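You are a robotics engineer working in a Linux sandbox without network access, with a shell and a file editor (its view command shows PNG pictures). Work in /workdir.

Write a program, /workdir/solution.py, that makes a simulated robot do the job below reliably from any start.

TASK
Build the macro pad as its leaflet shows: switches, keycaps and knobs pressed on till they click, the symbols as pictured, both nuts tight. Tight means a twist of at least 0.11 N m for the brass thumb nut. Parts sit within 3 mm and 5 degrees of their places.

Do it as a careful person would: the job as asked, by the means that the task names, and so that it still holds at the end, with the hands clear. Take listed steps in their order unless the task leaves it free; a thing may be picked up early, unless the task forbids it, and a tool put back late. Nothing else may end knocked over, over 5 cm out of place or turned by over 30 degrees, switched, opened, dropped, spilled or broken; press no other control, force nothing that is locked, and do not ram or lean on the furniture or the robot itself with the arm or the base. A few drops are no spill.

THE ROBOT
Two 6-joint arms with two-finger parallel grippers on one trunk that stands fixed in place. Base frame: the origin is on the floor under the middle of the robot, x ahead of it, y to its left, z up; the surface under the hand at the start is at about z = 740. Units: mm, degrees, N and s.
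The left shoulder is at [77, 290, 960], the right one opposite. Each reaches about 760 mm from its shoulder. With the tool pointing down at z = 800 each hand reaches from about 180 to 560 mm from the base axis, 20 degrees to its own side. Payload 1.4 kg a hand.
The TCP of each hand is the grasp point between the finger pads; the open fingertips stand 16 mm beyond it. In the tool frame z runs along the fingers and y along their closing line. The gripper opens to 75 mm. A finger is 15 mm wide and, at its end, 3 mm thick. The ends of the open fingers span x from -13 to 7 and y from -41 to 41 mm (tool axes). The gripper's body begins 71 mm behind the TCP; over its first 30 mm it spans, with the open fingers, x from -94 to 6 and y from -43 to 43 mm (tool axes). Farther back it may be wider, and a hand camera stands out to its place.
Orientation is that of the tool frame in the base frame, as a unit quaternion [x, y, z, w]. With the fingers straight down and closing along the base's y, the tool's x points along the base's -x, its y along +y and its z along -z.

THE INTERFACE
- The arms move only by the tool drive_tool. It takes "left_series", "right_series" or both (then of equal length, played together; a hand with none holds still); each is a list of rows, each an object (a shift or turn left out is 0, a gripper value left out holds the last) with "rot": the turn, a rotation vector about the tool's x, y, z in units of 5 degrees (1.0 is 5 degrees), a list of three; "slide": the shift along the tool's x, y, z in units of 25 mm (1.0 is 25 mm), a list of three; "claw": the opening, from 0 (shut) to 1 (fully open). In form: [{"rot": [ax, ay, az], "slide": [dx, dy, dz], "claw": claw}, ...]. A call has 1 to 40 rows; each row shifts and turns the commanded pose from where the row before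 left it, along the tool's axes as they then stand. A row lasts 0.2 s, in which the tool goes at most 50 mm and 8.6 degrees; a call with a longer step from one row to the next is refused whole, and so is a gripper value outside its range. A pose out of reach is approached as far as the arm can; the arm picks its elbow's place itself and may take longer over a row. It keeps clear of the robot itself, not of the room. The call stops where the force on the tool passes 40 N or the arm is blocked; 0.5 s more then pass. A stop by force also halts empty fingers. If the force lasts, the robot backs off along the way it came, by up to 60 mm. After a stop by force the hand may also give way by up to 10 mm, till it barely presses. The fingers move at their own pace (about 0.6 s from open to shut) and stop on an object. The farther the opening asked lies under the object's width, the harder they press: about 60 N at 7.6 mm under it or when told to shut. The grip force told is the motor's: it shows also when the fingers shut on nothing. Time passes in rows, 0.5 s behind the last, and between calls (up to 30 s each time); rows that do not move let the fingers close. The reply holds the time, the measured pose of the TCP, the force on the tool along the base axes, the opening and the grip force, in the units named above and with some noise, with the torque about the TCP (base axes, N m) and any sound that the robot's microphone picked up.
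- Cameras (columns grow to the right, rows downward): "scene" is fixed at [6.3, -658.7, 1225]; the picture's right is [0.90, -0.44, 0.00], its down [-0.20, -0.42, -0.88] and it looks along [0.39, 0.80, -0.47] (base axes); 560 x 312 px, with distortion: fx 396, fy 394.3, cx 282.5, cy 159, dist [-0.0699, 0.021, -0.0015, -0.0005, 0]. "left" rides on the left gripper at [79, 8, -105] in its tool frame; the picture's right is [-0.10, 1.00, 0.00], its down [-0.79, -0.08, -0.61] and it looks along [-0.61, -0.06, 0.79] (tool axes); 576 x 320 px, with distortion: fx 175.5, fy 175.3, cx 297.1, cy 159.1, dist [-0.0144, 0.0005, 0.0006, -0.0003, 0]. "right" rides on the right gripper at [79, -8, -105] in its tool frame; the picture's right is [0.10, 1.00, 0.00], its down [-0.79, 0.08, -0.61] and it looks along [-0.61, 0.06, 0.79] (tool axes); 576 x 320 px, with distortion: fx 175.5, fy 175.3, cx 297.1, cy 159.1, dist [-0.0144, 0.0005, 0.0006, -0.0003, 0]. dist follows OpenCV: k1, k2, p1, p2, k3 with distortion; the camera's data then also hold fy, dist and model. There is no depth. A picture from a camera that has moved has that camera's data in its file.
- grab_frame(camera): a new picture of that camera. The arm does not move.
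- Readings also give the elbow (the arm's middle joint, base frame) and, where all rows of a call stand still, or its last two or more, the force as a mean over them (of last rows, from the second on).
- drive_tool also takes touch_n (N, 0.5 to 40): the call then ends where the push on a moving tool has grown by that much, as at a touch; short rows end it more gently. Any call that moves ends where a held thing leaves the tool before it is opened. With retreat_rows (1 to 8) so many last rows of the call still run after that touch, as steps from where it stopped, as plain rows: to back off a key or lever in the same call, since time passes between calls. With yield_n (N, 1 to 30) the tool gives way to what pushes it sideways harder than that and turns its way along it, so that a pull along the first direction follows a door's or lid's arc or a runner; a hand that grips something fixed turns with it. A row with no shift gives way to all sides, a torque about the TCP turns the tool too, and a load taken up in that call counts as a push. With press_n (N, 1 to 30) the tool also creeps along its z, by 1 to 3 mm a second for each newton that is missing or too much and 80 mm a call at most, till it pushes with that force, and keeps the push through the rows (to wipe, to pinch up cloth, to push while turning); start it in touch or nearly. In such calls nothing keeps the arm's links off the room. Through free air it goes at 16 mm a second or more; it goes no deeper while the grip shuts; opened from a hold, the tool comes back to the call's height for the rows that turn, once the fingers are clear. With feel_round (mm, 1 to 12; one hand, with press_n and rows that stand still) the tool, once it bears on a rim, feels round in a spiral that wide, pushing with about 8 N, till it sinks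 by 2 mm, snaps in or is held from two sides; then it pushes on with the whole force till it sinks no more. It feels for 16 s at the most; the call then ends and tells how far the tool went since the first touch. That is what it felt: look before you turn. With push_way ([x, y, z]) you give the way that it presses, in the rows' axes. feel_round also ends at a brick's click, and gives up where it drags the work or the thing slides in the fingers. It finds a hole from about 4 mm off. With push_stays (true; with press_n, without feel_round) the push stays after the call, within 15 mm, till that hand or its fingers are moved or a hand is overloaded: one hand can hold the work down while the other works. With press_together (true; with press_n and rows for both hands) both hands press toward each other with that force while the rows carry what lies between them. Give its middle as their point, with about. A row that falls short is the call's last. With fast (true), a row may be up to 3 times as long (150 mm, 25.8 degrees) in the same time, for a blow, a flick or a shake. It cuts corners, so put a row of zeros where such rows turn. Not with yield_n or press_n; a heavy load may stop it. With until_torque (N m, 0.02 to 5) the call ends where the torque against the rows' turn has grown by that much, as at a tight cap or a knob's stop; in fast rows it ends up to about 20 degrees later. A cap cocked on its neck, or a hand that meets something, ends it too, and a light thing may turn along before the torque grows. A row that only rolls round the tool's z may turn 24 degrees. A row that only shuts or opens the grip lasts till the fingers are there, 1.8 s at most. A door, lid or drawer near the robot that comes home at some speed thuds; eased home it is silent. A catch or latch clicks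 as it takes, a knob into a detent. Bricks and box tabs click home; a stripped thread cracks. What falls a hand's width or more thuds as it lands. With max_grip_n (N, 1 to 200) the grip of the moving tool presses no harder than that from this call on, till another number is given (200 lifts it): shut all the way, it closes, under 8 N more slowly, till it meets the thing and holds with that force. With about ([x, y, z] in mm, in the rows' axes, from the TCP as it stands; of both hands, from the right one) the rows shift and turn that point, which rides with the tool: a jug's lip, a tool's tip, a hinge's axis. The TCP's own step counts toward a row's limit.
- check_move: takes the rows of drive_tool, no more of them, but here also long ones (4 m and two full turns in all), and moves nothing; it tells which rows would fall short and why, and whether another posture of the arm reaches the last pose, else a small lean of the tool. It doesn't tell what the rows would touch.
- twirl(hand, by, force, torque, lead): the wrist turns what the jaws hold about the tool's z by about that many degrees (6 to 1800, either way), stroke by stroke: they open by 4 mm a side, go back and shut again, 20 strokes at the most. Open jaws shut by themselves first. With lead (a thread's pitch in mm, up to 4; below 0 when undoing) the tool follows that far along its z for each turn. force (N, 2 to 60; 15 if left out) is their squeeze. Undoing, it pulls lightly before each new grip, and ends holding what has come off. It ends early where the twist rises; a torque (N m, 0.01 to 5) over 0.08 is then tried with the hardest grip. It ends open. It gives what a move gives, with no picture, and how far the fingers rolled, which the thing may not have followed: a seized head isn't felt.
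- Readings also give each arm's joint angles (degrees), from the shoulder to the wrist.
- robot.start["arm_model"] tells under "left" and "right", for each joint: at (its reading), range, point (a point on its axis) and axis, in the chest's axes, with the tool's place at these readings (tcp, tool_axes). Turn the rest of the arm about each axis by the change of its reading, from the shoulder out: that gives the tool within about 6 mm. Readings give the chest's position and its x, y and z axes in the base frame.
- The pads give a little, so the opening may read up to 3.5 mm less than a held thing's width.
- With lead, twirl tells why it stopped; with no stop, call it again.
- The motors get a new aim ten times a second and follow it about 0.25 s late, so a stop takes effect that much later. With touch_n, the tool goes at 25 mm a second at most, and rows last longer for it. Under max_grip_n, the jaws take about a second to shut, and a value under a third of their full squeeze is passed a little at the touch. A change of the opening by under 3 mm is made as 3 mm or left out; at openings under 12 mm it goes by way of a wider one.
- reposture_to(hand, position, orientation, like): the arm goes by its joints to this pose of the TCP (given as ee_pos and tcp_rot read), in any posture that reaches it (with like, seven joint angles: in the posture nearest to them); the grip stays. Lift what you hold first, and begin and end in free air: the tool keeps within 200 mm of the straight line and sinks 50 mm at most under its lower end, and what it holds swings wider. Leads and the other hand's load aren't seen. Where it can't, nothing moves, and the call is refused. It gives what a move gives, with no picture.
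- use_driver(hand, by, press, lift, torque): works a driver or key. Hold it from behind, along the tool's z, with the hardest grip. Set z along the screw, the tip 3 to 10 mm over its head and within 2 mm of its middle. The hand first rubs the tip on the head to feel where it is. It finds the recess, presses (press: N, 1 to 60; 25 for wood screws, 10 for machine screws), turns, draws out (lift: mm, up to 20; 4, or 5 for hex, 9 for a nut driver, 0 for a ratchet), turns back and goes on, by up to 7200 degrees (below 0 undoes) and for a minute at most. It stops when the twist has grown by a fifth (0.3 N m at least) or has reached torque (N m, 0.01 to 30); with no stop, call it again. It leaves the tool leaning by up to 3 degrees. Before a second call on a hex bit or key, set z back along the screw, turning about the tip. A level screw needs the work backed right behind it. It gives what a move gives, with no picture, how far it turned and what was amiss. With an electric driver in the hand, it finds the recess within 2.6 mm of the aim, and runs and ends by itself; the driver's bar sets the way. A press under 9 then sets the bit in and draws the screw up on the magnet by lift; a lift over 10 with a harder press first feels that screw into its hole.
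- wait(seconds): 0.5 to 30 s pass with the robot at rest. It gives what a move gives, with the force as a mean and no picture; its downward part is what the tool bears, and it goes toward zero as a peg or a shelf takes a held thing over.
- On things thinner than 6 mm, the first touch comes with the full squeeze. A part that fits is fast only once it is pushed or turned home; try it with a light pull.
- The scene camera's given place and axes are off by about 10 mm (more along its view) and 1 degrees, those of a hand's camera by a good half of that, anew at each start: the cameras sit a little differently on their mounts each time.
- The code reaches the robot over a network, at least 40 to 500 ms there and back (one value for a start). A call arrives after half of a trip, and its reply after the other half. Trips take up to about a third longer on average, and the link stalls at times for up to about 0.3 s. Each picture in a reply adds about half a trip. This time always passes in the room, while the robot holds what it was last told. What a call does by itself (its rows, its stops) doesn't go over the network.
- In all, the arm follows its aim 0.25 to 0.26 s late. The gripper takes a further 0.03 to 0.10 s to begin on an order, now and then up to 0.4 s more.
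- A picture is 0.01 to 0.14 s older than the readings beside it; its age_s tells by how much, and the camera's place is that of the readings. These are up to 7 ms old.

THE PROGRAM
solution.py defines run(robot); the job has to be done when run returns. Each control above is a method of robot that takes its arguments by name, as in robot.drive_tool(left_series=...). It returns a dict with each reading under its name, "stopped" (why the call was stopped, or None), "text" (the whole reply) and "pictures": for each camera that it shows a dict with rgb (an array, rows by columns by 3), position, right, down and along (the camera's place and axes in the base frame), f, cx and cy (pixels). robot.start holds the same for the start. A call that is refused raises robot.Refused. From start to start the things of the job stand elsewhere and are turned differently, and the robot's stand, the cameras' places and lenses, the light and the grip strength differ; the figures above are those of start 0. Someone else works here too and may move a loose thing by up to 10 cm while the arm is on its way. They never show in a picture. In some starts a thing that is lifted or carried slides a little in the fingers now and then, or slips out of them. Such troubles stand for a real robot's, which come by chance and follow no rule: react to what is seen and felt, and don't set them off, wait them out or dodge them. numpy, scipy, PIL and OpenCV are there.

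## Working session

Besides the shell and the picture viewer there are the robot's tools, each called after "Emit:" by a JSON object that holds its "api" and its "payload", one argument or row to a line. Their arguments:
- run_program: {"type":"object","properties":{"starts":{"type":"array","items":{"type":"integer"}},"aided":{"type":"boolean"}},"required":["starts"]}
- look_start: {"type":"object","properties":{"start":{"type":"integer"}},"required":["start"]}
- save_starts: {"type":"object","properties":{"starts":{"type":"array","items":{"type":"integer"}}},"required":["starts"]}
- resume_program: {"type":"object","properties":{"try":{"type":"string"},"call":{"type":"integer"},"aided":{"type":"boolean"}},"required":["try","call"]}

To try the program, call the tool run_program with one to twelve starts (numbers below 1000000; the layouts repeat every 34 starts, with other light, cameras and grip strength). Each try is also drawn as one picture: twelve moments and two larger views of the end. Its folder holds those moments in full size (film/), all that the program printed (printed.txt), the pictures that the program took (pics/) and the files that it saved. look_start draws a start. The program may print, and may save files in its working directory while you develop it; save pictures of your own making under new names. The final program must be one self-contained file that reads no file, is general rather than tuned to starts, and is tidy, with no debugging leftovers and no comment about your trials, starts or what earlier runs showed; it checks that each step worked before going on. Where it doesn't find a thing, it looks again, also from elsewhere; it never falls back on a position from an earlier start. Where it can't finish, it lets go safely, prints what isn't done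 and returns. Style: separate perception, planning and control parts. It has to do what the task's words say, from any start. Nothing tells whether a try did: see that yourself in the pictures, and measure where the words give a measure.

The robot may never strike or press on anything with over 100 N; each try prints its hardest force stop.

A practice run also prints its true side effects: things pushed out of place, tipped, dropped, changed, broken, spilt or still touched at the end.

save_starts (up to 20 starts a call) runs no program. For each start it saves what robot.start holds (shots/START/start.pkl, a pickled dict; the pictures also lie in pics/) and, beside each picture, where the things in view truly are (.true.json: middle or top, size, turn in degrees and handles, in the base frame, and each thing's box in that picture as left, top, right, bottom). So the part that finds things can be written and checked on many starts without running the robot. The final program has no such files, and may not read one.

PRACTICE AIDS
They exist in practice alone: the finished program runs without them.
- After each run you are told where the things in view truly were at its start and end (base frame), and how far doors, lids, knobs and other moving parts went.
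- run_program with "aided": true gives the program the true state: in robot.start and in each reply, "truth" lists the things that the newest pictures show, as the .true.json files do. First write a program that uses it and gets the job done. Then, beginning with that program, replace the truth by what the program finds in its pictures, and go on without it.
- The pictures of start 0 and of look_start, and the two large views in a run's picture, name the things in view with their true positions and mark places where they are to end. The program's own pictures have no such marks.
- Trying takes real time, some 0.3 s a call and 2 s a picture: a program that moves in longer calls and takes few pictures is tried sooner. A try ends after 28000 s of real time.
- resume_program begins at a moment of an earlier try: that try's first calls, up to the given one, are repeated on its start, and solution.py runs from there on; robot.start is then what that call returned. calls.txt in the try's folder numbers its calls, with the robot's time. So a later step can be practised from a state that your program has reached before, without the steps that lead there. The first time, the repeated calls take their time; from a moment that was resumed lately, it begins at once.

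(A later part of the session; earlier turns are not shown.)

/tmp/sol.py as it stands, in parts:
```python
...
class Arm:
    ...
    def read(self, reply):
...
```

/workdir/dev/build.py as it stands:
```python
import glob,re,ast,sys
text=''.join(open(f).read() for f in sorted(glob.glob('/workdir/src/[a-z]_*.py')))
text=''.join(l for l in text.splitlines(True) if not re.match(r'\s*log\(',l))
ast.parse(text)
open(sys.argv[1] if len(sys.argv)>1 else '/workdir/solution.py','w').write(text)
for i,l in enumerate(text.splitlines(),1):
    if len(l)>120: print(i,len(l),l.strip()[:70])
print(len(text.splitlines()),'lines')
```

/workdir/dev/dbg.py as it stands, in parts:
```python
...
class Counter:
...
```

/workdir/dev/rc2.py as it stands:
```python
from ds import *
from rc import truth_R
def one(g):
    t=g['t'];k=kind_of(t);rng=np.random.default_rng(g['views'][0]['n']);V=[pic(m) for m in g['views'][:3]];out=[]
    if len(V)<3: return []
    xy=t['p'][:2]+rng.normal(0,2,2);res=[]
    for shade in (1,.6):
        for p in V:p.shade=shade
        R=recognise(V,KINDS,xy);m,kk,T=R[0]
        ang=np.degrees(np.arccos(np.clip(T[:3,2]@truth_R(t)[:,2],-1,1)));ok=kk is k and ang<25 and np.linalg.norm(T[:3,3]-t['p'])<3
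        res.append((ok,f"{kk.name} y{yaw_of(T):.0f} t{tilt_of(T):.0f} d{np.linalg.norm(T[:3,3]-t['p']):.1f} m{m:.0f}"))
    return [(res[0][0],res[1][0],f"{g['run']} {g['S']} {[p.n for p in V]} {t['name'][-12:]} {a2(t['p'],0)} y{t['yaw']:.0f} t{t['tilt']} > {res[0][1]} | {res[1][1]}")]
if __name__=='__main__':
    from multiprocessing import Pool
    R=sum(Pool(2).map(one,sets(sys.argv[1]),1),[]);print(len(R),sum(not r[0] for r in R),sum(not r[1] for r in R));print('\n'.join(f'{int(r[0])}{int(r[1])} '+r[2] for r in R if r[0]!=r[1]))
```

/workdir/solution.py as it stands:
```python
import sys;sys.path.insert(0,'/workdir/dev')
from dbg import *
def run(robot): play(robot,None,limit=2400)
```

```bash
cd /workdir/dev; export OMP_NUM_THREADS=1 OPENBLAS_NUM_THREADS=1; pkill -f rc2.py; (nohup python rc2.py white,knob > /tmp/rc2.out 2>&1 &) ; cat ../src/a_geometry.py; sed -n 120,200p ../src/b_models.py
```

```text
"""Builds the macro pad: five switches, the frame, two thumb nuts, five keycaps and two knobs.

Perception  fits drawn models of the board, the case, the frame and the parts to the hand cameras' pictures,
            and learns from them where the hands truly are.
Planning    chooses views, grips and places where a part is put down to be turned over or gripped anew.
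Control     drives the soft arms, feels each part into its seat and checks every step before the next.
"""
from contextlib import suppress
from functools import partial
from itertools import product

import cv2
import numpy as np
from scipy.spatial.transform import Rotation

# =============================================================================
# Geometry
# =============================================================================
UP = np.array([0.0, 0.0, 1.0])
HANDS = ("left", "right")


def unit(v):
    v = np.asarray(v, float)
    return v / np.maximum(np.linalg.norm(v, axis=-1, keepdims=True), 1e-12)


def turn(axis, angle):
    """Rotation matrix about a unit axis, angle in radians."""
    x, y, z = axis
    c, s = np.cos(angle), np.sin(angle)
    k = 1 - c
    return np.array([[c + x * x * k, x * y * k - z * s, x * z * k + y * s],
                     [y * x * k + z * s, c + y * y * k, y * z * k - x * s],
                     [z * x * k - y * s, z * y * k + x * s, c + z * z * k]])


def exp_rot(w):
    return cv2.Rodrigues(np.asarray(w, float))[0]


def log_rot(R):
    w = 0.5 * np.array([R[2, 1] - R[1, 2], R[0, 2] - R[2, 0], R[1, 0] - R[0, 1]])
    s, c = np.linalg.norm(w), 0.5 * (np.trace(R) - 1)
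    if c < -0.99:
        return Rotation.from_matrix(R).as_rotvec()
    return w * (np.arctan2(s, c) / s) if s > 1e-12 else w


def rot_x(deg):
    return turn((1, 0, 0), np.radians(deg))


def rot_y(deg):
    return turn((0, 1, 0), np.radians(deg))


def rot_z(deg):
    return turn((0, 0, 1), np.radians(deg))


def pose(R=np.eye(3), p=(0, 0, 0)):
    T = np.eye(4)
    T[:3, :3], T[:3, 3] = R, p
    return T


def inverse(T):
    return pose(T[:3, :3].T, -T[:3, :3].T @ T[:3, 3])


def apply(T, points):
    return np.asarray(points, float) @ T[:3, :3].T + T[:3, 3]


def shifted(T, d):
    return pose(T[:3, :3], T[:3, 3] + d)


def raised(T, height):
    return shifted(T, height * UP)


def nudged(T, x):
    """T shifted by x[:3] and turned about its own origin by x[3:], both in the outer axes."""
    return pose(exp_rot(x[3:6]) @ T[:3, :3], T[:3, 3] + x[:3])


def difference(A, B):
    """The nudge that takes pose A to pose B."""
    return np.r_[B[:3, 3] - A[:3, 3], log_rot(B[:3, :3] @ A[:3, :3].T)]


def carry(offset):
    """Turns a small nudge of one point of a rigid body into that of the point at this offset."""
    G = np.eye(6)
    G[:3, 3:] = np.cross(np.eye(3), offset).T
    return G


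def yaw_of(T):
    return np.degrees(np.arctan2(T[1, 0], T[0, 0]))


def tilt_of(T):
    """Angle between the z axis of T and the vertical, in degrees."""
    return np.degrees(np.arccos(np.clip(T[2, 2], -1, 1)))


def wrap(deg, period=360):
    return (deg + period / 2) % period - period / 2


def tool_down(yaw=0.0, lean=0.0):
    """Tool axes pointing down; a positive lean lowers the camera's side of the hand."""
    return rot_z(yaw) @ rot_y(-lean) @ np.diag([-1.0, 1.0, -1.0])


class Kinematics:
    """One arm's six joints, from the model that the robot gives at the start."""
    JOINTS = [0, 1, 3, 4, 5, 6]

    def __init__(self, start, hand):
        model = start["arm_model"][hand]
        chest = pose(np.array(start["chest axes"], float).T, start["chest position"])
        self.zero = np.radians(model["at"])[self.JOINTS]
        self.low, self.high = np.radians(model["range"])[self.JOINTS].T
        self.points = apply(chest, np.array(model["point"])[self.JOINTS])
        self.axes = unit(np.array(model["axis"])[self.JOINTS] @ chest[:3, :3].T)
        axes = Rotation.from_matrix(chest[:3, :3] @ np.array(model["tool_axes"]).T).as_matrix()
        self.tool = pose(axes, apply(chest, model["tcp"]))
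        wrist = self.points[4] + self.axes[4] * ((self.points[5] - self.points[4]) @ self.axes[4])
        outward = unit(np.cross(self.axes[1], UP))
        self.wrist = apply(inverse(self.tool), wrist)
        self.links = self._flat(np.diff(np.vstack([self.points[:4], wrist]), axis=0), outward)
        self.swing = self._flat(self.axes[4], outward)
        self.offsets = self.zero - self._angles(self.tool[:3, :3], self.tool[:3, 3])[0]

    def chain(self, q):
        """Tool pose, and the axis and a point of every joint."""
        R, p, axes, points = np.eye(3), np.zeros(3), [], []
        for axis, point, angle in zip(self.axes, self.points, q - self.zero):
            axes.append(R @ axis)
            points.append(R @ point + p)
            R = R @ turn(axis, angle)
            p = points[-1] - R @ point
        return pose(R, p) @ self.tool, np.array(axes), np.array(points)

    def forward(self, q):
        return self.chain(q)[0]

    def jacobian(self, q):
        T, a, points = self.chain(q)
        r = T[:3, 3] - points
        swing = a[:, [1, 2, 0]] * r[:, [2, 0, 1]] - a[:, [2, 0, 1]] * r[:, [1, 2, 0]]
        return T, np.vstack([swing.T, a.T])

    def _flat(self, v, outward):
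        """A vector in the arm's upright plane as a complex number."""
        return (v * outward).sum(-1) + 1j * v[..., 2]

    def _angles(self, R, p):
        """The joint angles but for a constant each, in closed form, and the elbow's cosine."""
        wrist = R @ self.wrist + p - self.points[0]
        outward = unit(wrist * (1, 1, 0))
        side = np.cross(UP, outward)
        roll = R @ (self.axes[5] @ self.tool[:3, :3])
        swing = unit(np.cross(side, roll)) * np.sign(np.cross(self.axes[1], self.axes[5]) @ self.axes[4])
        pitch = self._flat(swing, outward) / self.swing
        span = self._flat(wrist, outward) - self.links[0] - self.links[3] * pitch
        upper, lower = np.abs(self.links[1:3])
        cosine = (np.abs(span) ** 2 - upper ** 2 - lower ** 2) / (2 * upper * lower)
        elbow = np.arccos(np.clip(cosine, -1, 1))
        shoulder = -np.angle(span) - np.angle(upper + lower * np.exp(1j * elbow))

        def between(a, b, axis):
            return np.arctan2((np.cross(a, b) * axis).sum(-1), (a * b).sum(-1))

        return np.stack([np.arctan2(outward[..., 1], outward[..., 0]) * self.axes[0, 2], shoulder, elbow,
                         -np.angle(pitch) - shoulder - elbow, between(side, roll, swing),
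                         between(swing, R[..., 0], roll)], -1), cosine

    def solve(self, T):
        """Joint angles for one tool pose or a stack of them; out of reach, the elbow's is overstretched."""
        q, cosine = self._angles(T[..., :3, :3], T[..., :3, 3])
        q[..., 2] -= np.clip(cosine - 1, 0, 1)
        middle = (self.low + self.high) / 2
        return middle + wrap(q + self.offsets - middle, 2 * np.pi)

    def margin(self, q):
        """How far (degrees) the joints stay from their limits and the elbow from being stretched."""
        limits = np.minimum(q - self.low, self.high - q).min(-1)
        return np.degrees(np.minimum(limits, q[..., 2] - self.offsets[2] - 0.2))
    def __init__(self, name, family, count, height, width, period, tilts, faces):
        self.name, self.family, self.count, self.period, self.tilts = name, family, count, period, tilts
        self.height, self.width = height, width
        self.rests = [tilt for tilt in tilts if tilt % 180 == 0 or tilt > 60]
        faces = [(points - height / 2 * UP, stuff) for points, stuff in faces]
        self.points = np.vstack([points for points, _ in faces])
        ends = np.cumsum([len(points) for points, _ in faces])
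        self.spans = [slice(a, b) for a, b in zip(np.r_[0, ends], ends)]
        self.middles = np.array([points.mean(0) for points, _ in faces])
        self.normals = unit([np.cross(np.roll(points, 1, 0), points).sum(0) for points, _ in faces])
        stuffs = ["ground"] + [stuff for _, stuff in faces]
        self.labels = [stuffs.index(stuff) if stuff in ("ink", "paint") else i for i, stuff in enumerate(stuffs)][1:]
        stuffs += ["ground"] * (self.LABELS - len(stuffs))
        self.colours, self.firmness = (np.array([MATERIALS[stuff][i] for stuff in stuffs]) for i in (0, 1))

    def depth(self, R):
        """How far the lowest point lies under the middle."""
        return -(self.points @ R[2]).min()

    def attitudes(self):
        for tilt in self.tilts:
            upright = tilt % 180 == 0
            period = min(self.period, 90 if tilt else 360) if upright else 360
            for yaw in np.arange(0, period or 1, 15 if upright else 20):
                yield rot_z(yaw) @ rot_x(tilt)


def keycap(colour, stuff, *symbol):
    faces = block(square(8.9, 0.3), square(6.85, 12.7), colour) + [(square(2.4, 0)[::-1], "hole")]
    faces += [(np.c_[piece, np.full(len(piece), 12.8)], stuff) for piece in symbol]
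    return Kind(f"{colour} keycap", "keycap", 1, 12.7, 18.0, 360, (0, 180, 100, 48), faces)


SWITCH = Kind("switch", "switch", 5, 16.0, 15.4, 90, (0, 80, 105, 35),
              block(square(6.1, 0), square(7.25, 7.6), "black") + block(square(7.25, 7.6), square(5.55, 12.7), "milky")
              + [(square(3.4, 12.8), "stem")] + block(square(1.7, 12.8), square(1.7, 15.2), "stem"))
NUT = Kind("nut", "nut", 2, 14.0, 17.0, 0, (0, 180, 90, 45),
           block(circle(6, 0, 12), circle(6, 4, 12), "knurl", "brass")
           + block(circle(8.45, 4), circle(8.45, 14), "knurl", "brass")[:-1] + sectors(circle(8.45, 14), "brass")
           + [(circle(2.5, 14.1, 8), "hole"), (circle(2.5, -0.1, 8)[::-1], "hole")])
KNOB = Kind("knob", "knob", 2, 17.0, 21.5, 0, (0, 180, 88, 45),
            walls(circle(10.8, 0), circle(10.6, 16.1), "steel wall")
            + walls(circle(10.6, 16.1), circle(9.7, 17), "steel rim")
            + sectors(circle(9.7, 17), "steel") + sectors(circle(10.8, 0)[::-1], "steel")
            + sectors(circle(4.1, -0.1, 12)[::-1], "bore"))
# From left to right on the finished pad; each symbol stands upright when its x points to the right.
KEYCAPS = [keycap("white", "ink", bar(-3.4, -2.1, 3.2, 3.2), bar(-1.9, 3.3, 0, 3.2)),
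           keycap("green", "paint", bar(-2.5, 4.3, 3.9, 0)),
           keycap("red", "paint", bar(-4.8, -2.6, 1.4, 1.4), bar(-2.6, 0.1, 1.4, 3.7), bar(1.1, 4.9, 0.75, 0.75)),
           keycap("blue", "paint", bar(-4.6, 1.5, 2.5, 2.5), bar(1.2, 4.7, 0, 2.5)),
           keycap("yellow", "ink", [(-2.6, -3.6), (2.6, -3.6), (2.6, 0.2), (-2.6, 0.2)],
                  [(-4.1, 0.1), (4.1, 0.1), (0, 4.2)])]
KINDS = [SWITCH, NUT, KNOB] + KEYCAPS
```

```bash
cd /workdir/src; cat c_tracking.py
```

```text
# =============================================================================
# Perception: pictures, and the poses of the large things from their edges
# =============================================================================
class Picture:
    """A hand camera's picture, with its lens and its pose in the world."""
    blur = 0.7

    def __init__(self, data):
        self.rgb = np.asarray(data["rgb"], np.float32)
        self.height, self.width = self.rgb.shape[:2]
        self.K = np.array([[data["f"], 0, data["cx"]], [0, data.get("fy", data["f"]), data["cy"]], [0, 0, 1]])
        self.dist = np.array(data.get("dist", np.zeros(5)), float)
        axes = np.array([data["right"], data["down"], data["along"]]).T
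        self.reported = pose(Rotation.from_matrix(axes).as_matrix(), data["position"])
        self.pose, self.scenery = self.reported, []
        self.light, self.usual_light = None, np.full(3, self.rgb.mean())
        self.shade = 1.0                  # the least share of the mat's light that falls on a part
        self.hidden = np.zeros((self.height, self.width), np.uint8)

    @property
    def eye(self):
        return self.pose[:3, 3]

    def local(self, points):
        return (np.asarray(points, float) - self.eye) @ self.pose[:3, :3]

    def project(self, points):
        return self.project_local(self.local(points))

    def project_local(self, X):
        depth = np.maximum(X[..., 2], 1.0)
        x, y = X[..., 0] / depth, X[..., 1] / depth
        k1, k2, p1, p2 = self.dist[:4]
        r = np.minimum(x * x + y * y, 6.0)
        gain = 1 + k1 * r + k2 * r * r
        near = r < 6
        u = x * gain + near * (2 * p1 * x * y + p2 * (r + 2 * x * x))
        v = y * gain + near * (p1 * (r + 2 * y * y) + 2 * p2 * x * y)
        return np.stack([self.K[0, 0] * u + self.K[0, 2], self.K[1, 1] * v + self.K[1, 2]], -1)

    def rays(self, uv):
        xy = cv2.undistortPoints(np.array(uv, float).reshape(-1, 1, 2), self.K, self.dist).reshape(-1, 2)
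        return np.c_[xy, np.ones(len(xy))] @ self.pose[:3, :3].T

    def on_level(self, uv, z):
        """Where the rays through these pixels meet the level z."""
        rays = self.rays(uv)
        return self.eye + rays * ((z - self.eye[2]) / np.minimum(rays[:, 2:], -1e-3))

    def sample(self, uv, image=None):
        uv = uv.astype(np.float32)
        return cv2.remap(self.rgb if image is None else image, uv[..., 0], uv[..., 1], cv2.INTER_LINEAR,
                         borderMode=cv2.BORDER_REPLICATE)

    def outline(self, points):
        return cv2.convexHull(self.project(points).astype(np.float32))[:, 0]

    def hide(self, points, margin=1):
        """Marks the convex hull of the points as covered."""
        outline = [np.rint(np.clip(self.outline(points), -5000, 5000) * 8).astype(np.int32)]
        cv2.fillPoly(self.hidden, outline, 1, shift=3)
        cv2.polylines(self.hidden, outline, True, 1, 2 * margin, shift=3)

    def shows(self, uv):
        """Which pixels lie in the picture and off the robot's own hand."""
        uv = np.clip(uv, -9, 9999).astype(np.float32)
        flat = uv.reshape(-1, uv.shape[-2], 2)
        blocked = cv2.remap(self.hidden, flat[..., 0], flat[..., 1], cv2.INTER_NEAREST, borderValue=1)
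        return blocked.reshape(uv.shape[:-1]) == 0


OUTLINE, GLOSSY, CREASE, LINE = range(4)    # a glossy outline may be lighter or darker than what is behind it
WARM = np.array([1.0, 0.0, -1.0])
BRIGHT = np.array([1.0, 1.0, 1.0]) / 3
BLUISH = np.array([0.0, -0.5, 1.5])


def edge(a, b, face, other, contrast, kind=OUTLINE, spacing=4.0):
    """Samples along an edge between two faces, one to a row. `contrast` weighs the colours so that
    the step from outside to inside comes to about 1 or more, as a share of the brightness."""
    a, b = np.array(a, float), np.array(b, float)
    count = max(2, round(np.linalg.norm(b - a) / spacing))
    points = a + np.outer((np.arange(count) + 0.5) / count, b - a)
    return np.c_[points, np.tile(np.r_[unit(b - a), face, other, contrast, kind], (count, 1))]


def rim(middle, half, z, face, contrast, kind=OUTLINE, hole=False, spacing=4.0, trim=0.0):
    """The four edges round a level rectangle, or round a rectangular hole."""
    rows = []
    for side in np.array([[1, 0, 0], [0, 1, 0], [-1, 0, 0], [0, -1, 0]], float):
        along = np.cross(UP, side)
        size = np.r_[half, 0]
        centre, reach = np.r_[middle, z] + side * size, along * (size - trim)
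        rows.append(edge(centre - reach, centre + reach, face, -side if hole else side, contrast, kind, spacing))
    return np.vstack(rows)


def round_hole(y, radius, z, contrast):
    angles = np.linspace(0, 2 * np.pi, int(radius * 3) + 3, endpoint=False)
    out = np.c_[np.cos(angles), np.sin(angles), 0 * angles]
    same = np.ones((len(out), 1))
    return np.c_[out * radius + (0, y, z), np.cross(UP, out), same * UP, -out, same * contrast, same * CREASE]


def board_edges():
    rows = [rim((0, 0), MAT, 0, UP, -WARM / 0.25, CREASE, spacing=5)]
    for x in np.arange(-106, 100, 20.0):
        rows.append(edge((x, -286, 0), (x, 274, 0), UP, (1, 0, 0), BRIGHT / 0.03, LINE, 10))
    for y in np.arange(-286, 280, 20.0):
        rows.append(edge((-106, y, 0), (94, y, 0), UP, (0, 1, 0), BRIGHT / 0.03, LINE, 10))
    for pad in PADS:
        rows += [rim(pad, (PAD_HALF, PAD_HALF), z, face, -BRIGHT / 0.4, trim=1)
                 for z, face in ((PAD_HEIGHT, UP), (0, -UP))]
    return np.vstack(rows)


def case_edges(open_sockets=range(5)):
    rows = [rim((0, 0), PLATE - 0.5, CASE_FEET - CASE_HEIGHT, -UP, -BRIGHT / 0.35, spacing=7),
            rim((0, 0), PLATE + (0.3, -0.1), -0.35, UP, BRIGHT / 0.35, GLOSSY, spacing=3)]
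    rows += [rim((0, SOCKETS_Y[i]), (SOCKET_HALF + 0.1,) * 2, 0, UP, BLUISH / 0.4, CREASE, True, 3, 1)
             for i in open_sockets]
    return np.vstack(rows)


def frame_edges(loose=True):
    rows = [rim((0, 0), PLATE, FRAME_HEIGHT, UP, WARM / 0.5, spacing=3, trim=4),
            rim((0, 0), PLATE - 0.5, 0.4, -UP, WARM / 0.5, spacing=5, trim=4),
            rim((0, WINDOW_Y), WINDOW - 0.2, FRAME_HEIGHT, UP, WARM / 0.5, hole=True, spacing=3, trim=1)]
    if loose:
        rows += [round_hole(y, 3.0, FRAME_HEIGHT, WARM / 0.6) for y in STUDS_Y]
        rows += [round_hole(y, 6.2, FRAME_HEIGHT, WARM / 0.6) for y in SHAFTS_Y]
    return np.vstack(rows)


def finger_edges(opening):
    rows, dark, front = [], -BRIGHT / 0.5, (1, 0, 0)
    for side in (-1, 1):
        outer = [(FINGER_FRONT, side * (opening / 2 + thick), z) for z, _, thick in FINGER]
        inner = [(FINGER_FRONT, side * opening / 2, z) for z, _, _ in FINGER]
        back = [(x, side * opening / 2, z) for z, x, _ in FINGER]
        inward = (0, -side, 0)
        rows += [edge(outer[0], outer[1], front, unit((0, side, 0.17)), dark, spacing=2),
                 edge(outer[1], outer[2], front, unit((0, side, 0.4)), dark, spacing=2)[:10],
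                 edge(inner[0], inner[1], front, inward, dark, spacing=2),
                 edge(inner[0], back[0], inward, UP, dark, spacing=2)[1:],
                 edge(back[0], back[1], inward, (-0.8, 0, 0.6), dark, spacing=2)]
    return np.vstack(rows)


def corners(low, high):
    return np.array(np.meshgrid(*zip(low, high))).reshape(3, -1).T.astype(float)


def hand_hulls(opening):
    """The fingers and the palm as convex sets of points in the tool frame."""
    hulls = [corners(*PALM), corners((-52, -opening / 2 - 26, -80), (8, opening / 2 + 26, -58))]
    for side in (-1, 1):
        rings = [corners((x, side * opening / 2, z), (FINGER_FRONT, side * (opening / 2 + thick), z))
                 for z, x, thick in FINGER]
        hulls += [np.vstack(pair) for pair in zip(rings, rings[1:])]
    return hulls


def box(T, low, high):
    """A box as its middle's pose and its half sizes."""
    low, high = np.array(low, float), np.array(high, float)
    return T @ pose(p=(low + high) / 2), (high - low) / 2


def frame_boxes():
    """The wooden frame as four boxes round its window."""
    (x, y), (a, b) = PLATE, WINDOW
    spans = [(-x, -y, -a, y), (a, -y, x, y), (-a, -y, a, WINDOW_Y - b), (-a, WINDOW_Y + b, a, y)]
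    return [box(np.eye(4), (x0, y0, 0), (x1, y1, FRAME_HEIGHT)) for x0, y0, x1, y1 in spans]


def slab(T, half, low, high):
    return box(T, (*np.negative(half), low), (*half, high))


def posts(case):
    """The studs and the shafts as boxes."""
    return [slab(case @ pose(p=(0, y, 0)), (radius, radius), 0, height)
            for ys, radius, height in ((STUDS_Y, 2.0, STUD_HEIGHT), (SHAFTS_Y, 3.0, SHAFT_HEIGHT)) for y in ys]


def board_boxes():
    boxes = [slab(np.eye(4), BOARD, TABLE_Z, 0)]
    boxes += [slab(pose(p=(*pad, 0)), (PAD_HALF, PAD_HALF), 0, PAD_HEIGHT) for pad in PADS]
    return boxes + [slab(pose(p=(FRAME_X, y, 0)), RAIL, 0, RAIL_HEIGHT) for y in RAILS_Y]


def scenery(case, frame):
    """All the large things as boxes, in the order in which they are drawn; holes are flat ones."""
    boxes = board_boxes() + [slab(np.eye(4), MAT, 0, 0.01), slab(case, PLATE, CASE_FEET - CASE_HEIGHT, 0)] + posts(case)
    boxes += [slab(case @ pose(p=(0, y, 0)), (SOCKET_HALF, SOCKET_HALF), 0, 0.01) for y in SOCKETS_Y]
    boxes += [(frame @ T, half) for T, half in frame_boxes()]
    boxes += [slab(frame @ pose(p=(0, y, FRAME_HEIGHT)), (half, half), 0, 0.01)
              for ys, half in ((STUDS_Y, 2.7), (SHAFTS_Y, 5.5)) for y in ys]
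    return sorted(boxes, key=lambda entry: round(entry[0][2, 3] + entry[1][2], 3))


def behind(eye, points, boxes):
    """Which points are hidden from the eye by one of the boxes."""
    hidden = np.zeros(len(points), bool)
    for T, half in boxes:
        start = (eye - T[:3, 3]) @ T[:3, :3]
        ray = (points - eye) @ T[:3, :3] + 1e-9
        a, b = (-half - start) / ray, (half - start) / ray
        enter, leave = np.minimum(a, b).max(1), np.maximum(a, b).min(1)
        hidden |= (enter < leave) & (leave > 0) & (enter < 1)
    return hidden


def spread(shift, turn_deg):
    """Covariance of a pose from its spread in mm and degrees (one value, or one for each axis)."""
    return np.diag(np.r_[np.broadcast_to(shift, 3), np.radians(np.broadcast_to(turn_deg, 3))] ** 2 + 1e-12)


class Body:
    """A rigid thing that is followed by its edges; without a covariance it stands fixed."""

    def __init__(self, edges, T=np.eye(4), covariance=None, boxes=()):
        self.edges, self.pose, self.covariance, self.boxes = edges, T, covariance, boxes
        self.seen, self.found, self.lost = 0, 0, False
        self.least = 0.25                 # with a smaller share of its edges found, it is taken to have been moved

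    def solids(self):
        return [(self.pose @ T, half) for T, half in self.boxes]


class EdgeFit:
    """Moves the camera and the free bodies till their edges lie on those of the picture."""
    STEP = 0.5

    def __init__(self, picture, covariance, bodies, screens=()):
        self.picture, self.bodies, self.screens = picture, bodies, list(screens)
        self.free = [picture] + [body for body in bodies if body.covariance is not None]
        self.first = [thing.pose for thing in self.free]
        self.prior = np.zeros((6 * len(self.free),) * 2)
        for i, block in enumerate([covariance] + [body.covariance for body in self.free[1:]]):
            self.prior[6 * i:6 * i + 6, 6 * i:6 * i + 6] = block
        self.root = np.linalg.cholesky(self.prior)
        self.x = np.zeros(len(self.prior))
        self.covariance = self.prior

    def _set(self, x):
        self.x = x
        for thing, first, step in zip(self.free, self.first, (self.root @ x).reshape(-1, 6)):
            thing.pose = nudged(first, step)

    def _look(self, reach, lines):
        """For every visible sample: how the picture answers along its normal, and its Jacobian."""
        picture = self.picture
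        owner = np.concatenate([np.full(len(body.edges), i) for i, body in enumerate(self.bodies)])
        rows = np.vstack([np.c_[apply(body.pose, body.edges[:, :3]),
                                (body.edges[:, 3:12].reshape(-1, 3) @ body.pose[:3, :3].T).reshape(-1, 9),
                                body.edges[:, 12:]] for body in self.bodies])
        X, kind = rows[:, :3], rows[:, 15]
        view = unit(picture.eye - X)
        front, other = (view * rows[:, 6:9]).sum(1), (view * rows[:, 9:12]).sum(1)
        local = picture.local(X)
        keep = np.where(kind < CREASE, front * other < 0, front > 0.15) & (local[:, 2] > 20)
        keep &= (kind != LINE) | (lines & (front * picture.K[0, 0] > 0.45 * local[:, 2]))
        keep[keep] = picture.shows(picture.project_local(local[keep])[None])[0] if keep.any() else []
        outward = np.where(kind[:, None] < CREASE, rows[:, 6:9] + rows[:, 9:12], rows[:, 9:12])
        boxes = self.screens + [solid for body in self.bodies for solid in body.solids()]
        keep[keep] = ~behind(picture.eye, X[keep] + 0.8 * outward[keep] + 0.2 * view[keep], boxes)
        rows, X, kind, local, owner, outward = (a[keep] for a in (rows, X, kind, local, owner, outward))
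        if not len(rows):
            return None

        uv = picture.project_local(local)
        tangent = unit(picture.project(X + 0.5 * rows[:, 3:6]) - uv)
        normal = tangent[:, ::-1] * (1, -1)
        normal *= np.sign(((picture.project(X + outward) - uv) * normal).sum(1))[:, None]
        offsets = np.arange(-reach - 2, reach + 2.1, self.STEP)
        path = uv[:, None] + normal[:, None] * offsets[:, None]
        width = np.where(kind == LINE, 2.5, 1.0)[:, None, None] * tangent[:, None]
        colours = sum(picture.sample(path + k * width) for k in (-1, -0.5, 0, 0.5, 1)) / 5
        value = np.einsum("ijk,ik->ij", colours, rows[:, 12:15])
        light = colours.mean(2)
        light = (light[:, :-8] + light[:, 8:]) / 2 + 10
        step = value[:, 2:-6] - value[:, 6:-2]
        ridge = value[:, 4:-4] - (value[:, :-8] + value[:, 8:]) / 2
        answer = np.select([kind[:, None] == LINE, kind[:, None] == GLOSSY], [ridge, np.abs(step)], step)
        clear = picture.shows(path)
        answer *= clear[:, :-8] & clear[:, 8:]

        pull = np.c_[normal, -(normal * local[:, :2]).sum(1) / local[:, 2]] * picture.K[0, 0] / local[:, 2:]
        pull = pull @ picture.pose[:3, :3].T
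        J = np.zeros((len(X), len(self.x)))
        J[:, :6] = -np.c_[pull, np.cross(X - picture.eye, pull)]
        for i, body in enumerate(self.free[1:], 1):
            own = owner == self.bodies.index(body)
            J[own, 6 * i:6 * i + 6] = np.c_[pull, np.cross(X - body.pose[:3, 3], pull)][own]
        return offsets[4:-4], answer, answer / light, J @ self.root, kind, owner

    def search(self, reach):
        """Finds the best match within the priors, from far off, by ever narrower random trials."""
        seen = self._look(reach, False)
        if seen is None:
            return
        offsets, _, strength, J, _, _ = seen
        strength, J = strength[::2], J[::2]
        score = np.clip(strength - 0.2, 0, 0.8).astype(np.float32)
        random = np.random.default_rng(0)
        mean, root = self.x, 1.3 * np.eye(len(self.x))
        for blur in reach / self.STEP * 0.3 * 0.72 ** np.arange(7):
            width = 2 * int(blur) + 1
            soft = cv2.blur(cv2.dilate(score, np.ones((1, width))), (width, 1), borderType=cv2.BORDER_CONSTANT)
            trials = mean + random.standard_normal((500, len(mean))) @ root.T
            index = np.rint(((trials - self.x) @ J.T - offsets[0]) / self.STEP).astype(int)
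            total = soft[np.arange(len(J)), np.clip(index, 0, len(offsets) - 1)].sum(1) - 0.5 * (trials ** 2).sum(1)
            best = trials[np.argsort(-total)[:40]]
            mean = best.mean(0)
            root = np.linalg.cholesky(0.75 * np.cov(best.T) + 0.25 * root @ root.T)
        self._set(mean)

    def refine(self, reach, lines=False):
        """Robust least squares on the nearest edges."""
        seen = self._look(reach, lines)
        if seen is None:
            return
        offsets, answer, strength, J, kind, owner = seen
        peak = (answer[:, 1:-1] >= answer[:, :-2]) & (answer[:, 1:-1] > answer[:, 2:])
        peak &= (answer[:, :-2] > 0) & (answer[:, 2:] > 0) & (strength[:, 1:-1] > 0.35)
        merit = peak * np.minimum(strength[:, 1:-1], 1.5) * np.exp(-0.5 * (offsets[1:-1] / (0.7 * reach)) ** 2)
        at, each = merit.argmax(1) + 1, np.arange(len(J))
        left, top, right = (answer[each, at + k] for k in (-1, 0, 1))
        miss = offsets[at] + self.STEP * 0.5 * (left - right) / np.minimum(left - 2 * top + right, -1e-6)
        trust = peak.any(1) * np.minimum(strength[each, at], 1) / np.where(kind == LINE, 0.9, 0.7) ** 2
        step = np.zeros(len(self.x))
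        for scale in np.geomspace(max(reach / 2, 0.4), max(reach / 6, 0.4), 5):
            weight = trust / (1 + ((miss - J @ step) / scale) ** 2) ** 2
            normal = (J.T * weight) @ J + np.eye(len(step))
            step = np.linalg.solve(normal, (J.T * weight) @ miss - self.x)
        self.covariance = self.root @ np.linalg.solve(normal, self.root.T)
        good = (trust > 0) & (np.abs(miss - J @ step) < 0.8)
        for i, body in enumerate(self.bodies):
            own = (owner == i) & (kind != LINE)
            body.seen, body.found = own.sum(), (own & good).sum()
        self._set(self.x + step)

    def run(self, reach):
        while reach > 5:
            self.search(reach)
            reach /= 2.5
        for reach, lines in ((4, False), (2.5, False), (2, True), (1.5, True)):
            self.refine(reach, lines)
        return self

    def block(self, thing):
        i = 6 * self.free.index(thing)
        return self.covariance[i:i + 6, i:i + 6]

    def share_found(self):
        return sum(body.found for body in self.bodies) / (sum(body.seen for body in self.bodies) + 10)
```

```bash
cd /workdir/src; cat e_estimation.py f_survey.py; cat ../dev/lib.py
```

```text
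# =============================================================================
# Perception: where a hand truly is
# =============================================================================
class HandModel:
    """Maps joint readings to the true pose of the camera and the tool in the world. A Kalman filter
    learns the errors of the stand, the wrist and the joints from the pictures."""
    STAND, WRIST, OFFSET, GAIN, LEAD, LOCAL = (slice(i, i + 6) for i in range(0, 36, 6))
    MIDDLE = np.radians([15, 40, 80, 60, 90, 0])
    LOCAL_SPREAD = np.radians([0.15, 0.15, 0.2, 0.25, 0.2, 0.3])

    def __init__(self, kinematics, picture):
        self.kinematics = kinematics
        self.given_mount = inverse(kinematics.tool) @ picture.reported
        self.mount, self.mount_covariance, self.mount_fits = self.given_mount, spread(6, 0.5), 0
        self.begin(np.eye(4))

    def begin(self, board):
        """Starts afresh from a rough pose of the board in the base frame."""
        self.stand = inverse(board)
        self.x = np.zeros(36)
        self.x[self.LEAD] = (-0.4, 0, 0, 0, 0, 0)
        self.P = np.diag(np.r_[np.diag(spread((1, 1, 3), 0.3)), np.diag(spread(5, 2)),
                               np.radians([1, 1, 1.5, 2, 2, 2]) ** 2, np.full(6, 0.015 ** 2),
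                               np.full(6, 0.25 ** 2), self.LOCAL_SPREAD ** 2])
        H = carry(self.stand[:3, 3])
        self.P[self.STAND, self.STAND] += H @ spread((12, 12, 0), (0, 0, 2)) @ H.T

    @property
    def base(self):
        """The base frame's pose in the world."""
        return nudged(self.stand, self.x[self.STAND])

    def _camera_on_wrist(self):
        return nudged(np.eye(4), self.x[self.WRIST]) @ self.given_mount

    def _shift(self, lead):
        return self.x[self.OFFSET] + self.x[self.LOCAL] + self.x[self.LEAD] * np.clip(lead, -0.012, 0.012)

    def _true_joints(self, q, lead):
        return q + self._shift(lead) + self.x[self.GAIN] * (q - self.MIDDLE)

    def camera(self, q, lead):
        return self.base @ self.kinematics.forward(self._true_joints(q, lead)) @ self._camera_on_wrist()

    def tool(self, q, lead=0.0):
        return self.camera(q, lead) @ inverse(self.mount)

    def joints(self, T, lead=0.0):
        """The readings at which the tool has the pose T, or each pose of a stack."""
        q = self.kinematics.solve(inverse(self.base) @ T @ self.mount @ inverse(self._camera_on_wrist()))
        return self.MIDDLE + (q - self._shift(lead) - self.MIDDLE) / (1 + self.x[self.GAIN])

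    def jacobian(self, q, lead, point):
        """How a point that rides with the hand moves, in the world, with each joint."""
        base = self.base
        T, J = self.kinematics.jacobian(self._true_joints(q, lead))
        R = np.kron(np.eye(2), base[:3, :3])
        return carry(point - apply(base, T[:3, 3])) @ R @ J

    def predict(self, q, lead):
        """The camera's pose, its covariance and its derivative by the filter's state."""
        camera, base = self.camera(q, lead), self.base
        eye = camera[:3, 3]
        wrist = base @ self.kinematics.forward(self._true_joints(q, lead))
        J = self.jacobian(q, lead, eye)
        H = np.hstack([carry(eye - base[:3, 3]), carry(eye - wrist[:3, 3]) @ np.kron(np.eye(2), wrist[:3, :3]),
                       J, J * (q - self.MIDDLE), J * np.clip(lead, -0.012, 0.012), J])
        return camera, H @ self.P @ H.T, H

    def moved(self, step):
        """What was learned of the last posture fades with the way that the joints go."""
        keep = np.ones(36)
        keep[self.LOCAL] = np.exp(-0.02 - np.linalg.norm(step) / 1.5 - np.abs(step))
        self.x = self.x * keep
        self.P = self.P * np.outer(keep, keep)
        self.P[self.LOCAL, self.LOCAL] += np.diag((1 - keep[self.LOCAL] ** 2) * self.LOCAL_SPREAD ** 2)

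    def learn(self, H, step, before, after):
        """Takes in a fit that moved the camera by `step` and narrowed its covariance."""
        information = np.linalg.inv(after) - np.linalg.inv(before)
        gain = self.P @ H.T @ np.linalg.inv(np.eye(6) + information @ (H @ self.P @ H.T + spread(0.1, 0.03)))
        self.x = self.x + gain @ np.linalg.solve(after, step)
        self.P = self.P - gain @ information @ H @ self.P
        self.P = (self.P + self.P.T) / 2

    def fit_mount(self, picture, opening):
        """Refines the camera's place on the hand from the outline of the empty fingers, or finds it afresh."""
        def match(mount, covariance, reach):
            picture.pose = mount
            fit = EdgeFit(picture, covariance, [Body(finger_edges(opening))]).run(reach)
            return fit.share_found(), picture.pose, fit.block(picture) + spread(0.03, 0.001)

        sight = -unit(self.given_mount[:3, 3])
        starts = [shifted(self.given_mount, np.array([0, y, 0]) + across * np.cross((0, 1, 0), sight) + along * sight)
                  for y in (-12, 0, 12) for across in (-12, 0, 12) for along in (-24, -8, 8, 24)]
        fresh = max((match(start, spread(6, 0.5), 12) for start in starts), key=lambda found: found[0])
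        known = match(self.mount, self.mount_covariance, 4)
        keep = self.mount_fits and known[0] > fresh[0] - 0.1
        share, mount, covariance = known if keep else fresh
        log("mount", share, keep, mount[:3, 3])
        if share > 0.6:
            self.mount, self.mount_covariance, self.mount_fits = mount, covariance, 1 + self.mount_fits * keep


# =============================================================================
# Perception: what lies on the table
# =============================================================================
class TopView:
    """A grid over the table on which pictures are laid, to find spots that differ from all round them."""
    CELL = 2.5

    def __init__(self, ground):
        x, y = np.arange(-280, 360, self.CELL), np.arange(-500, 501, self.CELL)
        xy = np.stack(np.meshgrid(x, y, indexing="ij"), -1)
        self.points = np.dstack([xy, ground(xy) + 7])
        self.on_board = (np.abs(xy) < BOARD).all(-1)
        self.by_board = ~self.on_board & (np.abs(xy) < BOARD + 70).all(-1)
        self.grain = np.where((np.abs(xy) < MAT - 8).all(-1)[..., None], (0.25, 0.1, 0.16), (0.45, 0.13, 0.22))
        self.weight, self.contrast, self.foreign = np.zeros((3, *xy.shape[:2]))

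    def _visible(self, picture, uv, solids):
        own = picture.hidden.copy()
        for T, half in solids:
            for piece in pieces(T, half):
                if picture.local(piece)[:, 2].min() > 10:
                    picture.hide(piece)
        visible, picture.hidden = picture.shows(uv), own
        return visible

    def add(self, picture, solids):
        """Lays in one picture; what the known solids cover in it is left out."""
        uv, ray = picture.project(self.points), picture.eye - self.points
        far = np.linalg.norm(ray, axis=-1)
        valid = (picture.local(self.points)[..., 2] > 50) & (far < 480) & (ray[..., 2] > 0.42 * far)
        valid &= self._visible(picture, uv, solids)
        red, green, blue = np.moveaxis(np.log(picture.sample(np.clip(uv, -9, 999)) + 12), -1, 0)
        colours = np.dstack([(red + green + blue) / 3, red - green - 0.45 * (red - blue), red - blue])
        usual = np.zeros(valid.shape, bool)
        for area in (self.on_board, self.by_board):
            if (valid & area).sum() > 200:
                odd = (colours - np.median(colours[valid & area], 0)) / (0.9, 0.13, 0.2)
                usual |= (np.linalg.norm(odd, axis=-1) < 1) & (self.on_board | (area is self.by_board))
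        contrast, sides = np.full(valid.shape, 3.0), np.zeros(valid.shape)
        for way in np.array([(1, 0), (-1, 0), (0, 1), (0, -1)]):
            gap = np.max([np.where(np.roll(valid, k * way, (0, 1)), np.linalg.norm(
                (colours - np.roll(colours, k * way, (0, 1))) / self.grain, axis=-1), -1) for k in (9, 14)], 0)
            contrast, sides = np.minimum(contrast, np.where(gap < 0, 3, gap)), sides + (gap >= 0)
        weight = valid * (sides >= 3) * (300 / far) ** 2 * ray[..., 2] / far
        self.weight += weight
        self.contrast += weight * contrast
        self.foreign += weight * ~usual

    def spots(self, least=0.6):
        """The places that stand out, the clearest first; wide areas that are neither mat nor wood are left out."""
        def disc(radius):
            return cv2.getStructuringElement(cv2.MORPH_ELLIPSE, (2 * round(radius / self.CELL) + 1,) * 2)

        foreign = ((self.foreign >= 0.5 * self.weight) & ~self.on_board).astype(np.uint8)
        foreign = cv2.erode(cv2.morphologyEx(foreign, cv2.MORPH_CLOSE, disc(5)), disc(28))
        score = cv2.GaussianBlur(self.contrast, (0, 0), 1.6) / (cv2.GaussianBlur(self.weight, (0, 0), 1.6) + 0.3)
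        self.score = score * (1 - cv2.dilate(foreign & (self.weight > 0), disc(45)))
        peaks = (score == cv2.dilate(score, disc(9))) & (self.score > least)
        order = np.argsort(-score[peaks])
        return list(zip(score[peaks][order], self.points[peaks][order]))


def pieces(T, half, longest=45.0):
    """The corners of a box, cut into pieces short enough for the lens to keep their edges straight."""
    cuts = [np.linspace(-size, size, int(size / longest) + 2) for size in half]
    return [apply(T, corners((cuts[0][i], cuts[1][j], cuts[2][k]), (cuts[0][i + 1], cuts[1][j + 1], cuts[2][k + 1])))
            for i, j, k in np.ndindex(*[len(cut) - 1 for cut in cuts])]


def find_slab(pictures, level, evidence, template, middle, yaws, reach):
    """Finds a large flat thing. `evidence` turns a picture's colours at this level into numbers, and `template`
    tells what they should be at points in the thing's own frame. Returns the pose that suits them best."""
    cell, size = 4.0, 85
    steps = np.arange(-size - round(reach / cell), size + round(reach / cell) + 1) * cell
    points = np.dstack([*np.meshgrid(middle[0] + steps, middle[1] + steps, indexing="ij"),
                        np.full((len(steps),) * 2, level)])
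    total = np.zeros(points.shape[:2], np.float32)
    for picture in pictures:
        uv = picture.project(points)
        valid = picture.shows(uv) & (picture.local(points)[..., 2] > 50)
        if valid.any():
            total[valid] += evidence(picture, picture.sample(np.clip(uv, -9, 999))[valid])
    local = np.dstack(np.meshgrid(*[np.arange(-size, size + 1) * cell] * 2, indexing="ij"))
    scores = np.array([cv2.matchTemplate(total, template(local @ rot_z(yaw)[:2, :2]).astype(np.float32), cv2.TM_CCORR)
                       for yaw in yaws])
    best, i, j = np.unravel_index(scores.argmax(), scores.shape)
    return pose(rot_z(yaws[best]), points[i + size, j + size])


def inside(points, half, middle=(0, 0)):
    return (np.abs(points[..., :2] - middle) < half).all(-1)


def find_board(pictures, table_z):
    """The board's pose in the base frame, roughly: a cool mat on warm wood, with the orange frame on it."""
    def warmth(picture, colours):
        value = np.log((colours[:, 0] + 6) / (colours[:, 2] + 6))
        return np.clip(value - np.quantile(value, 0.7), -0.45, 0.8) + 0.2

    def template(points):
        return (inside(points, BOARD + 36) - 2.0 * inside(points, MAT)) + 3 * inside(points, PLATE, (FRAME_X, 0))

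    T = find_slab(pictures, table_z + 8 - TABLE_Z, warmth, template, (440, 0), np.arange(-20, 21, 2.0), 220)
    return raised(T, -8)


def find_frame(pictures, last):
    """The wooden frame's pose from its colour, near the last one."""
    def orange(picture, colours):
        return np.clip(shades(colours, mat_colour(picture))[:, 0], 0.3, 0.6) - 0.35

    def template(points):
        return 2.0 * inside(points, PLATE) - inside(points, PLATE + 14) - 2 * inside(points, WINDOW, (0, WINDOW_Y))

    yaws = yaw_of(last) + np.arange(-180, 180, 3.0)
    top = find_slab(pictures, last[2, 3] + FRAME_HEIGHT, orange, template, last[:2, 3], yaws, 160)
    return raised(top, -FRAME_HEIGHT)


def find_case(pictures, last):
    """The bare case's pose from its darkness, near the last one."""
    def dark(picture, colours):
        return np.clip(-shades(colours, mat_colour(picture))[:, 2], 0.1, 0.5) - 0.2

    def template(points):
        return 2.0 * inside(points, PLATE) - inside(points, PLATE + 14)

    yaws = yaw_of(last) + np.arange(-60, 61, 2.0)
    return raised(find_slab(pictures, last[2, 3] - 6, dark, template, last[:2, 3], yaws, 120), 6)


def find_leaflet(pictures):
    """The leaflet's foot and yaw, from the edges where its pale paper meets the warm wood."""
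    width = LEAFLET[0]
    border = np.array([(0, y, 0, 0, 0, -1) for y in np.linspace(10 - width, width - 10, 24)]
                      + [(0, side * width, z, 0, side, 0) for side in (-1, 1) for z in np.linspace(10, 90, 9)])
    grid = np.array(np.meshgrid(range(-9, 10), range(-9, 10), np.arange(-5, 6) * 0.35)).reshape(3, -1).T
    best = np.array([BOARD[0] + 110, 0, 0])
    for step in (9, 2):
        trials = best + step * grid
        axes = Rotation.from_euler("ZY", np.c_[trials[:, 2], 0 * trials[:, 2] + LEAFLET_LEAN], degrees=True).as_matrix()
        feet = np.c_[trials[:, :2], 0 * trials[:, 2] + TABLE_Z][:, None]
        inner, outer = ((border[:, :3] + side * (1 + step) * border[:, 3:]) @ axes.transpose(0, 2, 1) + feet
                        for side in (-1, 1))
        score = np.zeros(len(trials))
        for picture in pictures:
            warmth = cv2.GaussianBlur(np.log((picture.rgb[..., 0] + 6) / (picture.rgb[..., 2] + 6)), (0, 0), 1)
            a, b = picture.project(inner), picture.project(outer)
            change = picture.sample(np.clip(b, -9, 999), warmth) - picture.sample(np.clip(a, -9, 999), warmth)
            score += (np.clip(change, -0.1, 0.3) * picture.shows(a) * picture.shows(b)).sum(1)
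        best = trials[score.argmax()]
    return best[:2], best[2]
import os;os.environ["OPENBLAS_NUM_THREADS"]="1"
import glob,pickle,sys,time,json,os
sys.path.insert(0,'/workdir')
from mont import mont
for _f in sorted(glob.glob('/workdir/src/[a-z]_*.py')): exec(compile(open(_f).read(),_f,'exec'))
cv2.setNumThreads(1)
np.set_printoptions(suppress=True,precision=2,linewidth=170)
def draw_edges(pic,bodies,s=2):
    im=cv2.resize(pic.rgb[...,::-1].astype(np.uint8),None,fx=s,fy=s,interpolation=cv2.INTER_CUBIC)
    for b in bodies:
        e=b.edges;X=apply(b.pose,e[:,:3]);v=(pic.eye-X)@b.pose[:3,:3]
        k=np.where(e[:,15]<2,(v*e[:,6:9]).sum(1)*(v*e[:,9:12]).sum(1)<0,True)&(pic.local(X)[:,2]>10)
        for (u,v),kind in zip((pic.project(X[k])+.5)*s-.5,e[k,15]):
            if 0<=u<im.shape[1]-1 and 0<=v<im.shape[0]-1: im[int(round(v)),int(round(u))]=(255,0,255) if kind<3 else (0,255,0)
    return im
def log(*w): pass
```

```bash
cd /workdir/dev; cat ed.py; cat /tmp/rc2.out; cat > lint.py <<'E'
import ast,sys,collections,re
src=open(sys.argv[1]).read();t=ast.parse(src)
loads=collections.Counter(n.id for n in ast.walk(t) if isinstance(n,ast.Name) and isinstance(n.ctx,ast.Load))
attrs=collections.Counter(n.attr for n in ast.walk(t) if isinstance(n,ast.Attribute) and isinstance(n.ctx,ast.Load))
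for n in t.body:
    names=[]
    if isinstance(n,(ast.FunctionDef,ast.ClassDef)): names=[n.name]
    if isinstance(n,ast.Assign): names=[x.id for a in n.targets for x in ast.walk(a) if isinstance(x,ast.Name)]
    if isinstance(n,(ast.Import,ast.ImportFrom)): names=[a.asname or a.name for a in n.names]
    for k in names:
        if not loads[k]: print('unused global',k)
    if isinstance(n,ast.ClassDef):
        for m in n.body:
            ks=[m.name] if isinstance(m,ast.FunctionDef) else [x.id for a in m.targets for x in ast.walk(a) if isinstance(x,ast.Name)] if isinstance(m,ast.Assign) else []
            for k in ks:
                if not attrs[k] and not k.startswith('__'): print('unused member',n.name,k)
for n in ast.walk(t):
    if isinstance(n,ast.Attribute) and isinstance(n.ctx,ast.Store) and not attrs[n.attr]: print('unused attr',n.attr,n.lineno)
    if isinstance(n,ast.FunctionDef):
        L={x.id for x in ast.walk(n) if isinstance(x,ast.Name) and isinstance(x.ctx,ast.Load)}
        S={x.id for x in ast.walk(n) if isinstance(x,ast.Name) and isinstance(x.ctx,ast.Store)}|{a.arg for a in n.args.args}
        for k in S-L-{'_','self'}: print('unused local',n.name,k,n.lineno)
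import builtins
defined=set(dir(builtins))|{x.id for x in ast.walk(t) if isinstance(x,ast.Name) and isinstance(x.ctx,ast.Store)}|{a.arg for x in ast.walk(t) if isinstance(x,ast.arguments) for a in x.args+([x.vararg] if x.vararg else [])+([x.kwarg] if x.kwarg else [])}|{x.name for x in ast.walk(t) if isinstance(x,(ast.FunctionDef,ast.ClassDef,ast.ExceptHandler))}|{a.asname or a.name for x in ast.walk(t) if isinstance(x,(ast.Import,ast.ImportFrom)) for a in x.names}
print('undefined',set(loads)-defined)
E
python build.py /tmp/sol.py; python lint.py /tmp/sol.py
```

```text
def sub(f,old,new,count=1):
    import glob
    p=glob.glob(f'/workdir/src/{f}_*.py')[0];s=open(p).read()
    assert s.count(old)>=1,(f,old[:60]);assert count==0 or s.count(old)==count,(f,s.count(old),old[:60])
    open(p,'w').write(s.replace(old,new))
def between(f,a,b,new):
    import glob
    p=glob.glob(f'/workdir/src/{f}_*.py')[0];s=open(p).read();assert s.count(a)==1,(s.count(a),a)
    i=s.index(a);j=s.index(b,i+1) if b else len(s);open(p,'w').write(s[:i]+new+s[j:])
2994 lines
unused member Picture on_level
unused local warmth picture 1219
unused local enter picture 2513
unused local put_on share 2681
unused attr torque 1736
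unused attr located 2040
unused attr force 1735
undefined set()
```

```bash
sleep 200; cat /tmp/rc2.out; cd /workdir; grep -h " framed " runs/04[5-7]*/log.txt | cut -c1-60 | head -40
```

```text
498 framed 0.96 [-0.9 -0.2] [24.6 2.5 19.5]y-1t1 #498 <-> ca
427 framed 0.94 [-0.5 -0.5] [54.4 -0.9 19.5]y-0t0 #427 <-> c
562 framed 0.95 [0.29 -0.40] [19.4 2.3 19.9]y-1t0 #562 <-> c
408 framed 0.96 [-0.32 -0.10] [23.2 -1.4 19.8]y1t0 #408 <-> 
574 framed 0.94 [-0.12 0.12] [12.8 -1.0 20.0]y3t0 #574 <-> c
655 framed 0.93 [-0.48 -0.10] [54.2 -0.7 19.7]y-0t0 #655 <->
659 framed 0.93 [-0.42 0.44] [28.9 -1.0 20.0]y-0t0 #659 <-> 
443 framed 0.96 [-0.16 -0.22] [18.8 -1.8 19.8]y-1t0 #443 <->
592 framed 0.93 [-0.38 -0.35] [17.3 -2.7 19.6]y2t1 #592 <-> 
492 framed 0.92 [0.04 -0.40] [54.8 -0.4 19.8]y0t0 #492 <-> c
501 framed 0.94 [0.44 -0.20] [14.7 1.8 20.1]y-1t0 #501 <-> c
510 framed 0.95 [-0.1 -0.5] [39.6 -0.1 19.7]y0t1 #510 <-> ca
575 framed 0.94 [-0.31 -0.10] [18.5 0.7 19.8]y-1t1 #575 <-> 
546 framed 0.95 [-0.24 0.07] [21.0 0.8 19.9]y-0t0 #546 <-> c
498 framed 0.95 [-0.2 -0.6] [19.8 0.7 19.6]y-0t0 #498 <-> ca
509 framed 0.94 [0.7 -0.7] [20.7 -0.8 20.0]y0t1 #509 <-> cas
471 framed 0.89 [-0.8 0.1] [54.4 -0.1 19.7]y0t0 #471 <-> cas
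355 framed 0.94 [0.09 -0.43] [54.7 0.6 19.8]y-0t0 #355 <-> c
432 framed 0.95 [-0.35 -0.41] [54.3 -0.9 19.6]y0t0 #432 <-> 
558 framed 0.90 [-0.6 0.4] [31.3 -0.8 19.9]y-0t0 #558 <-> ca
```

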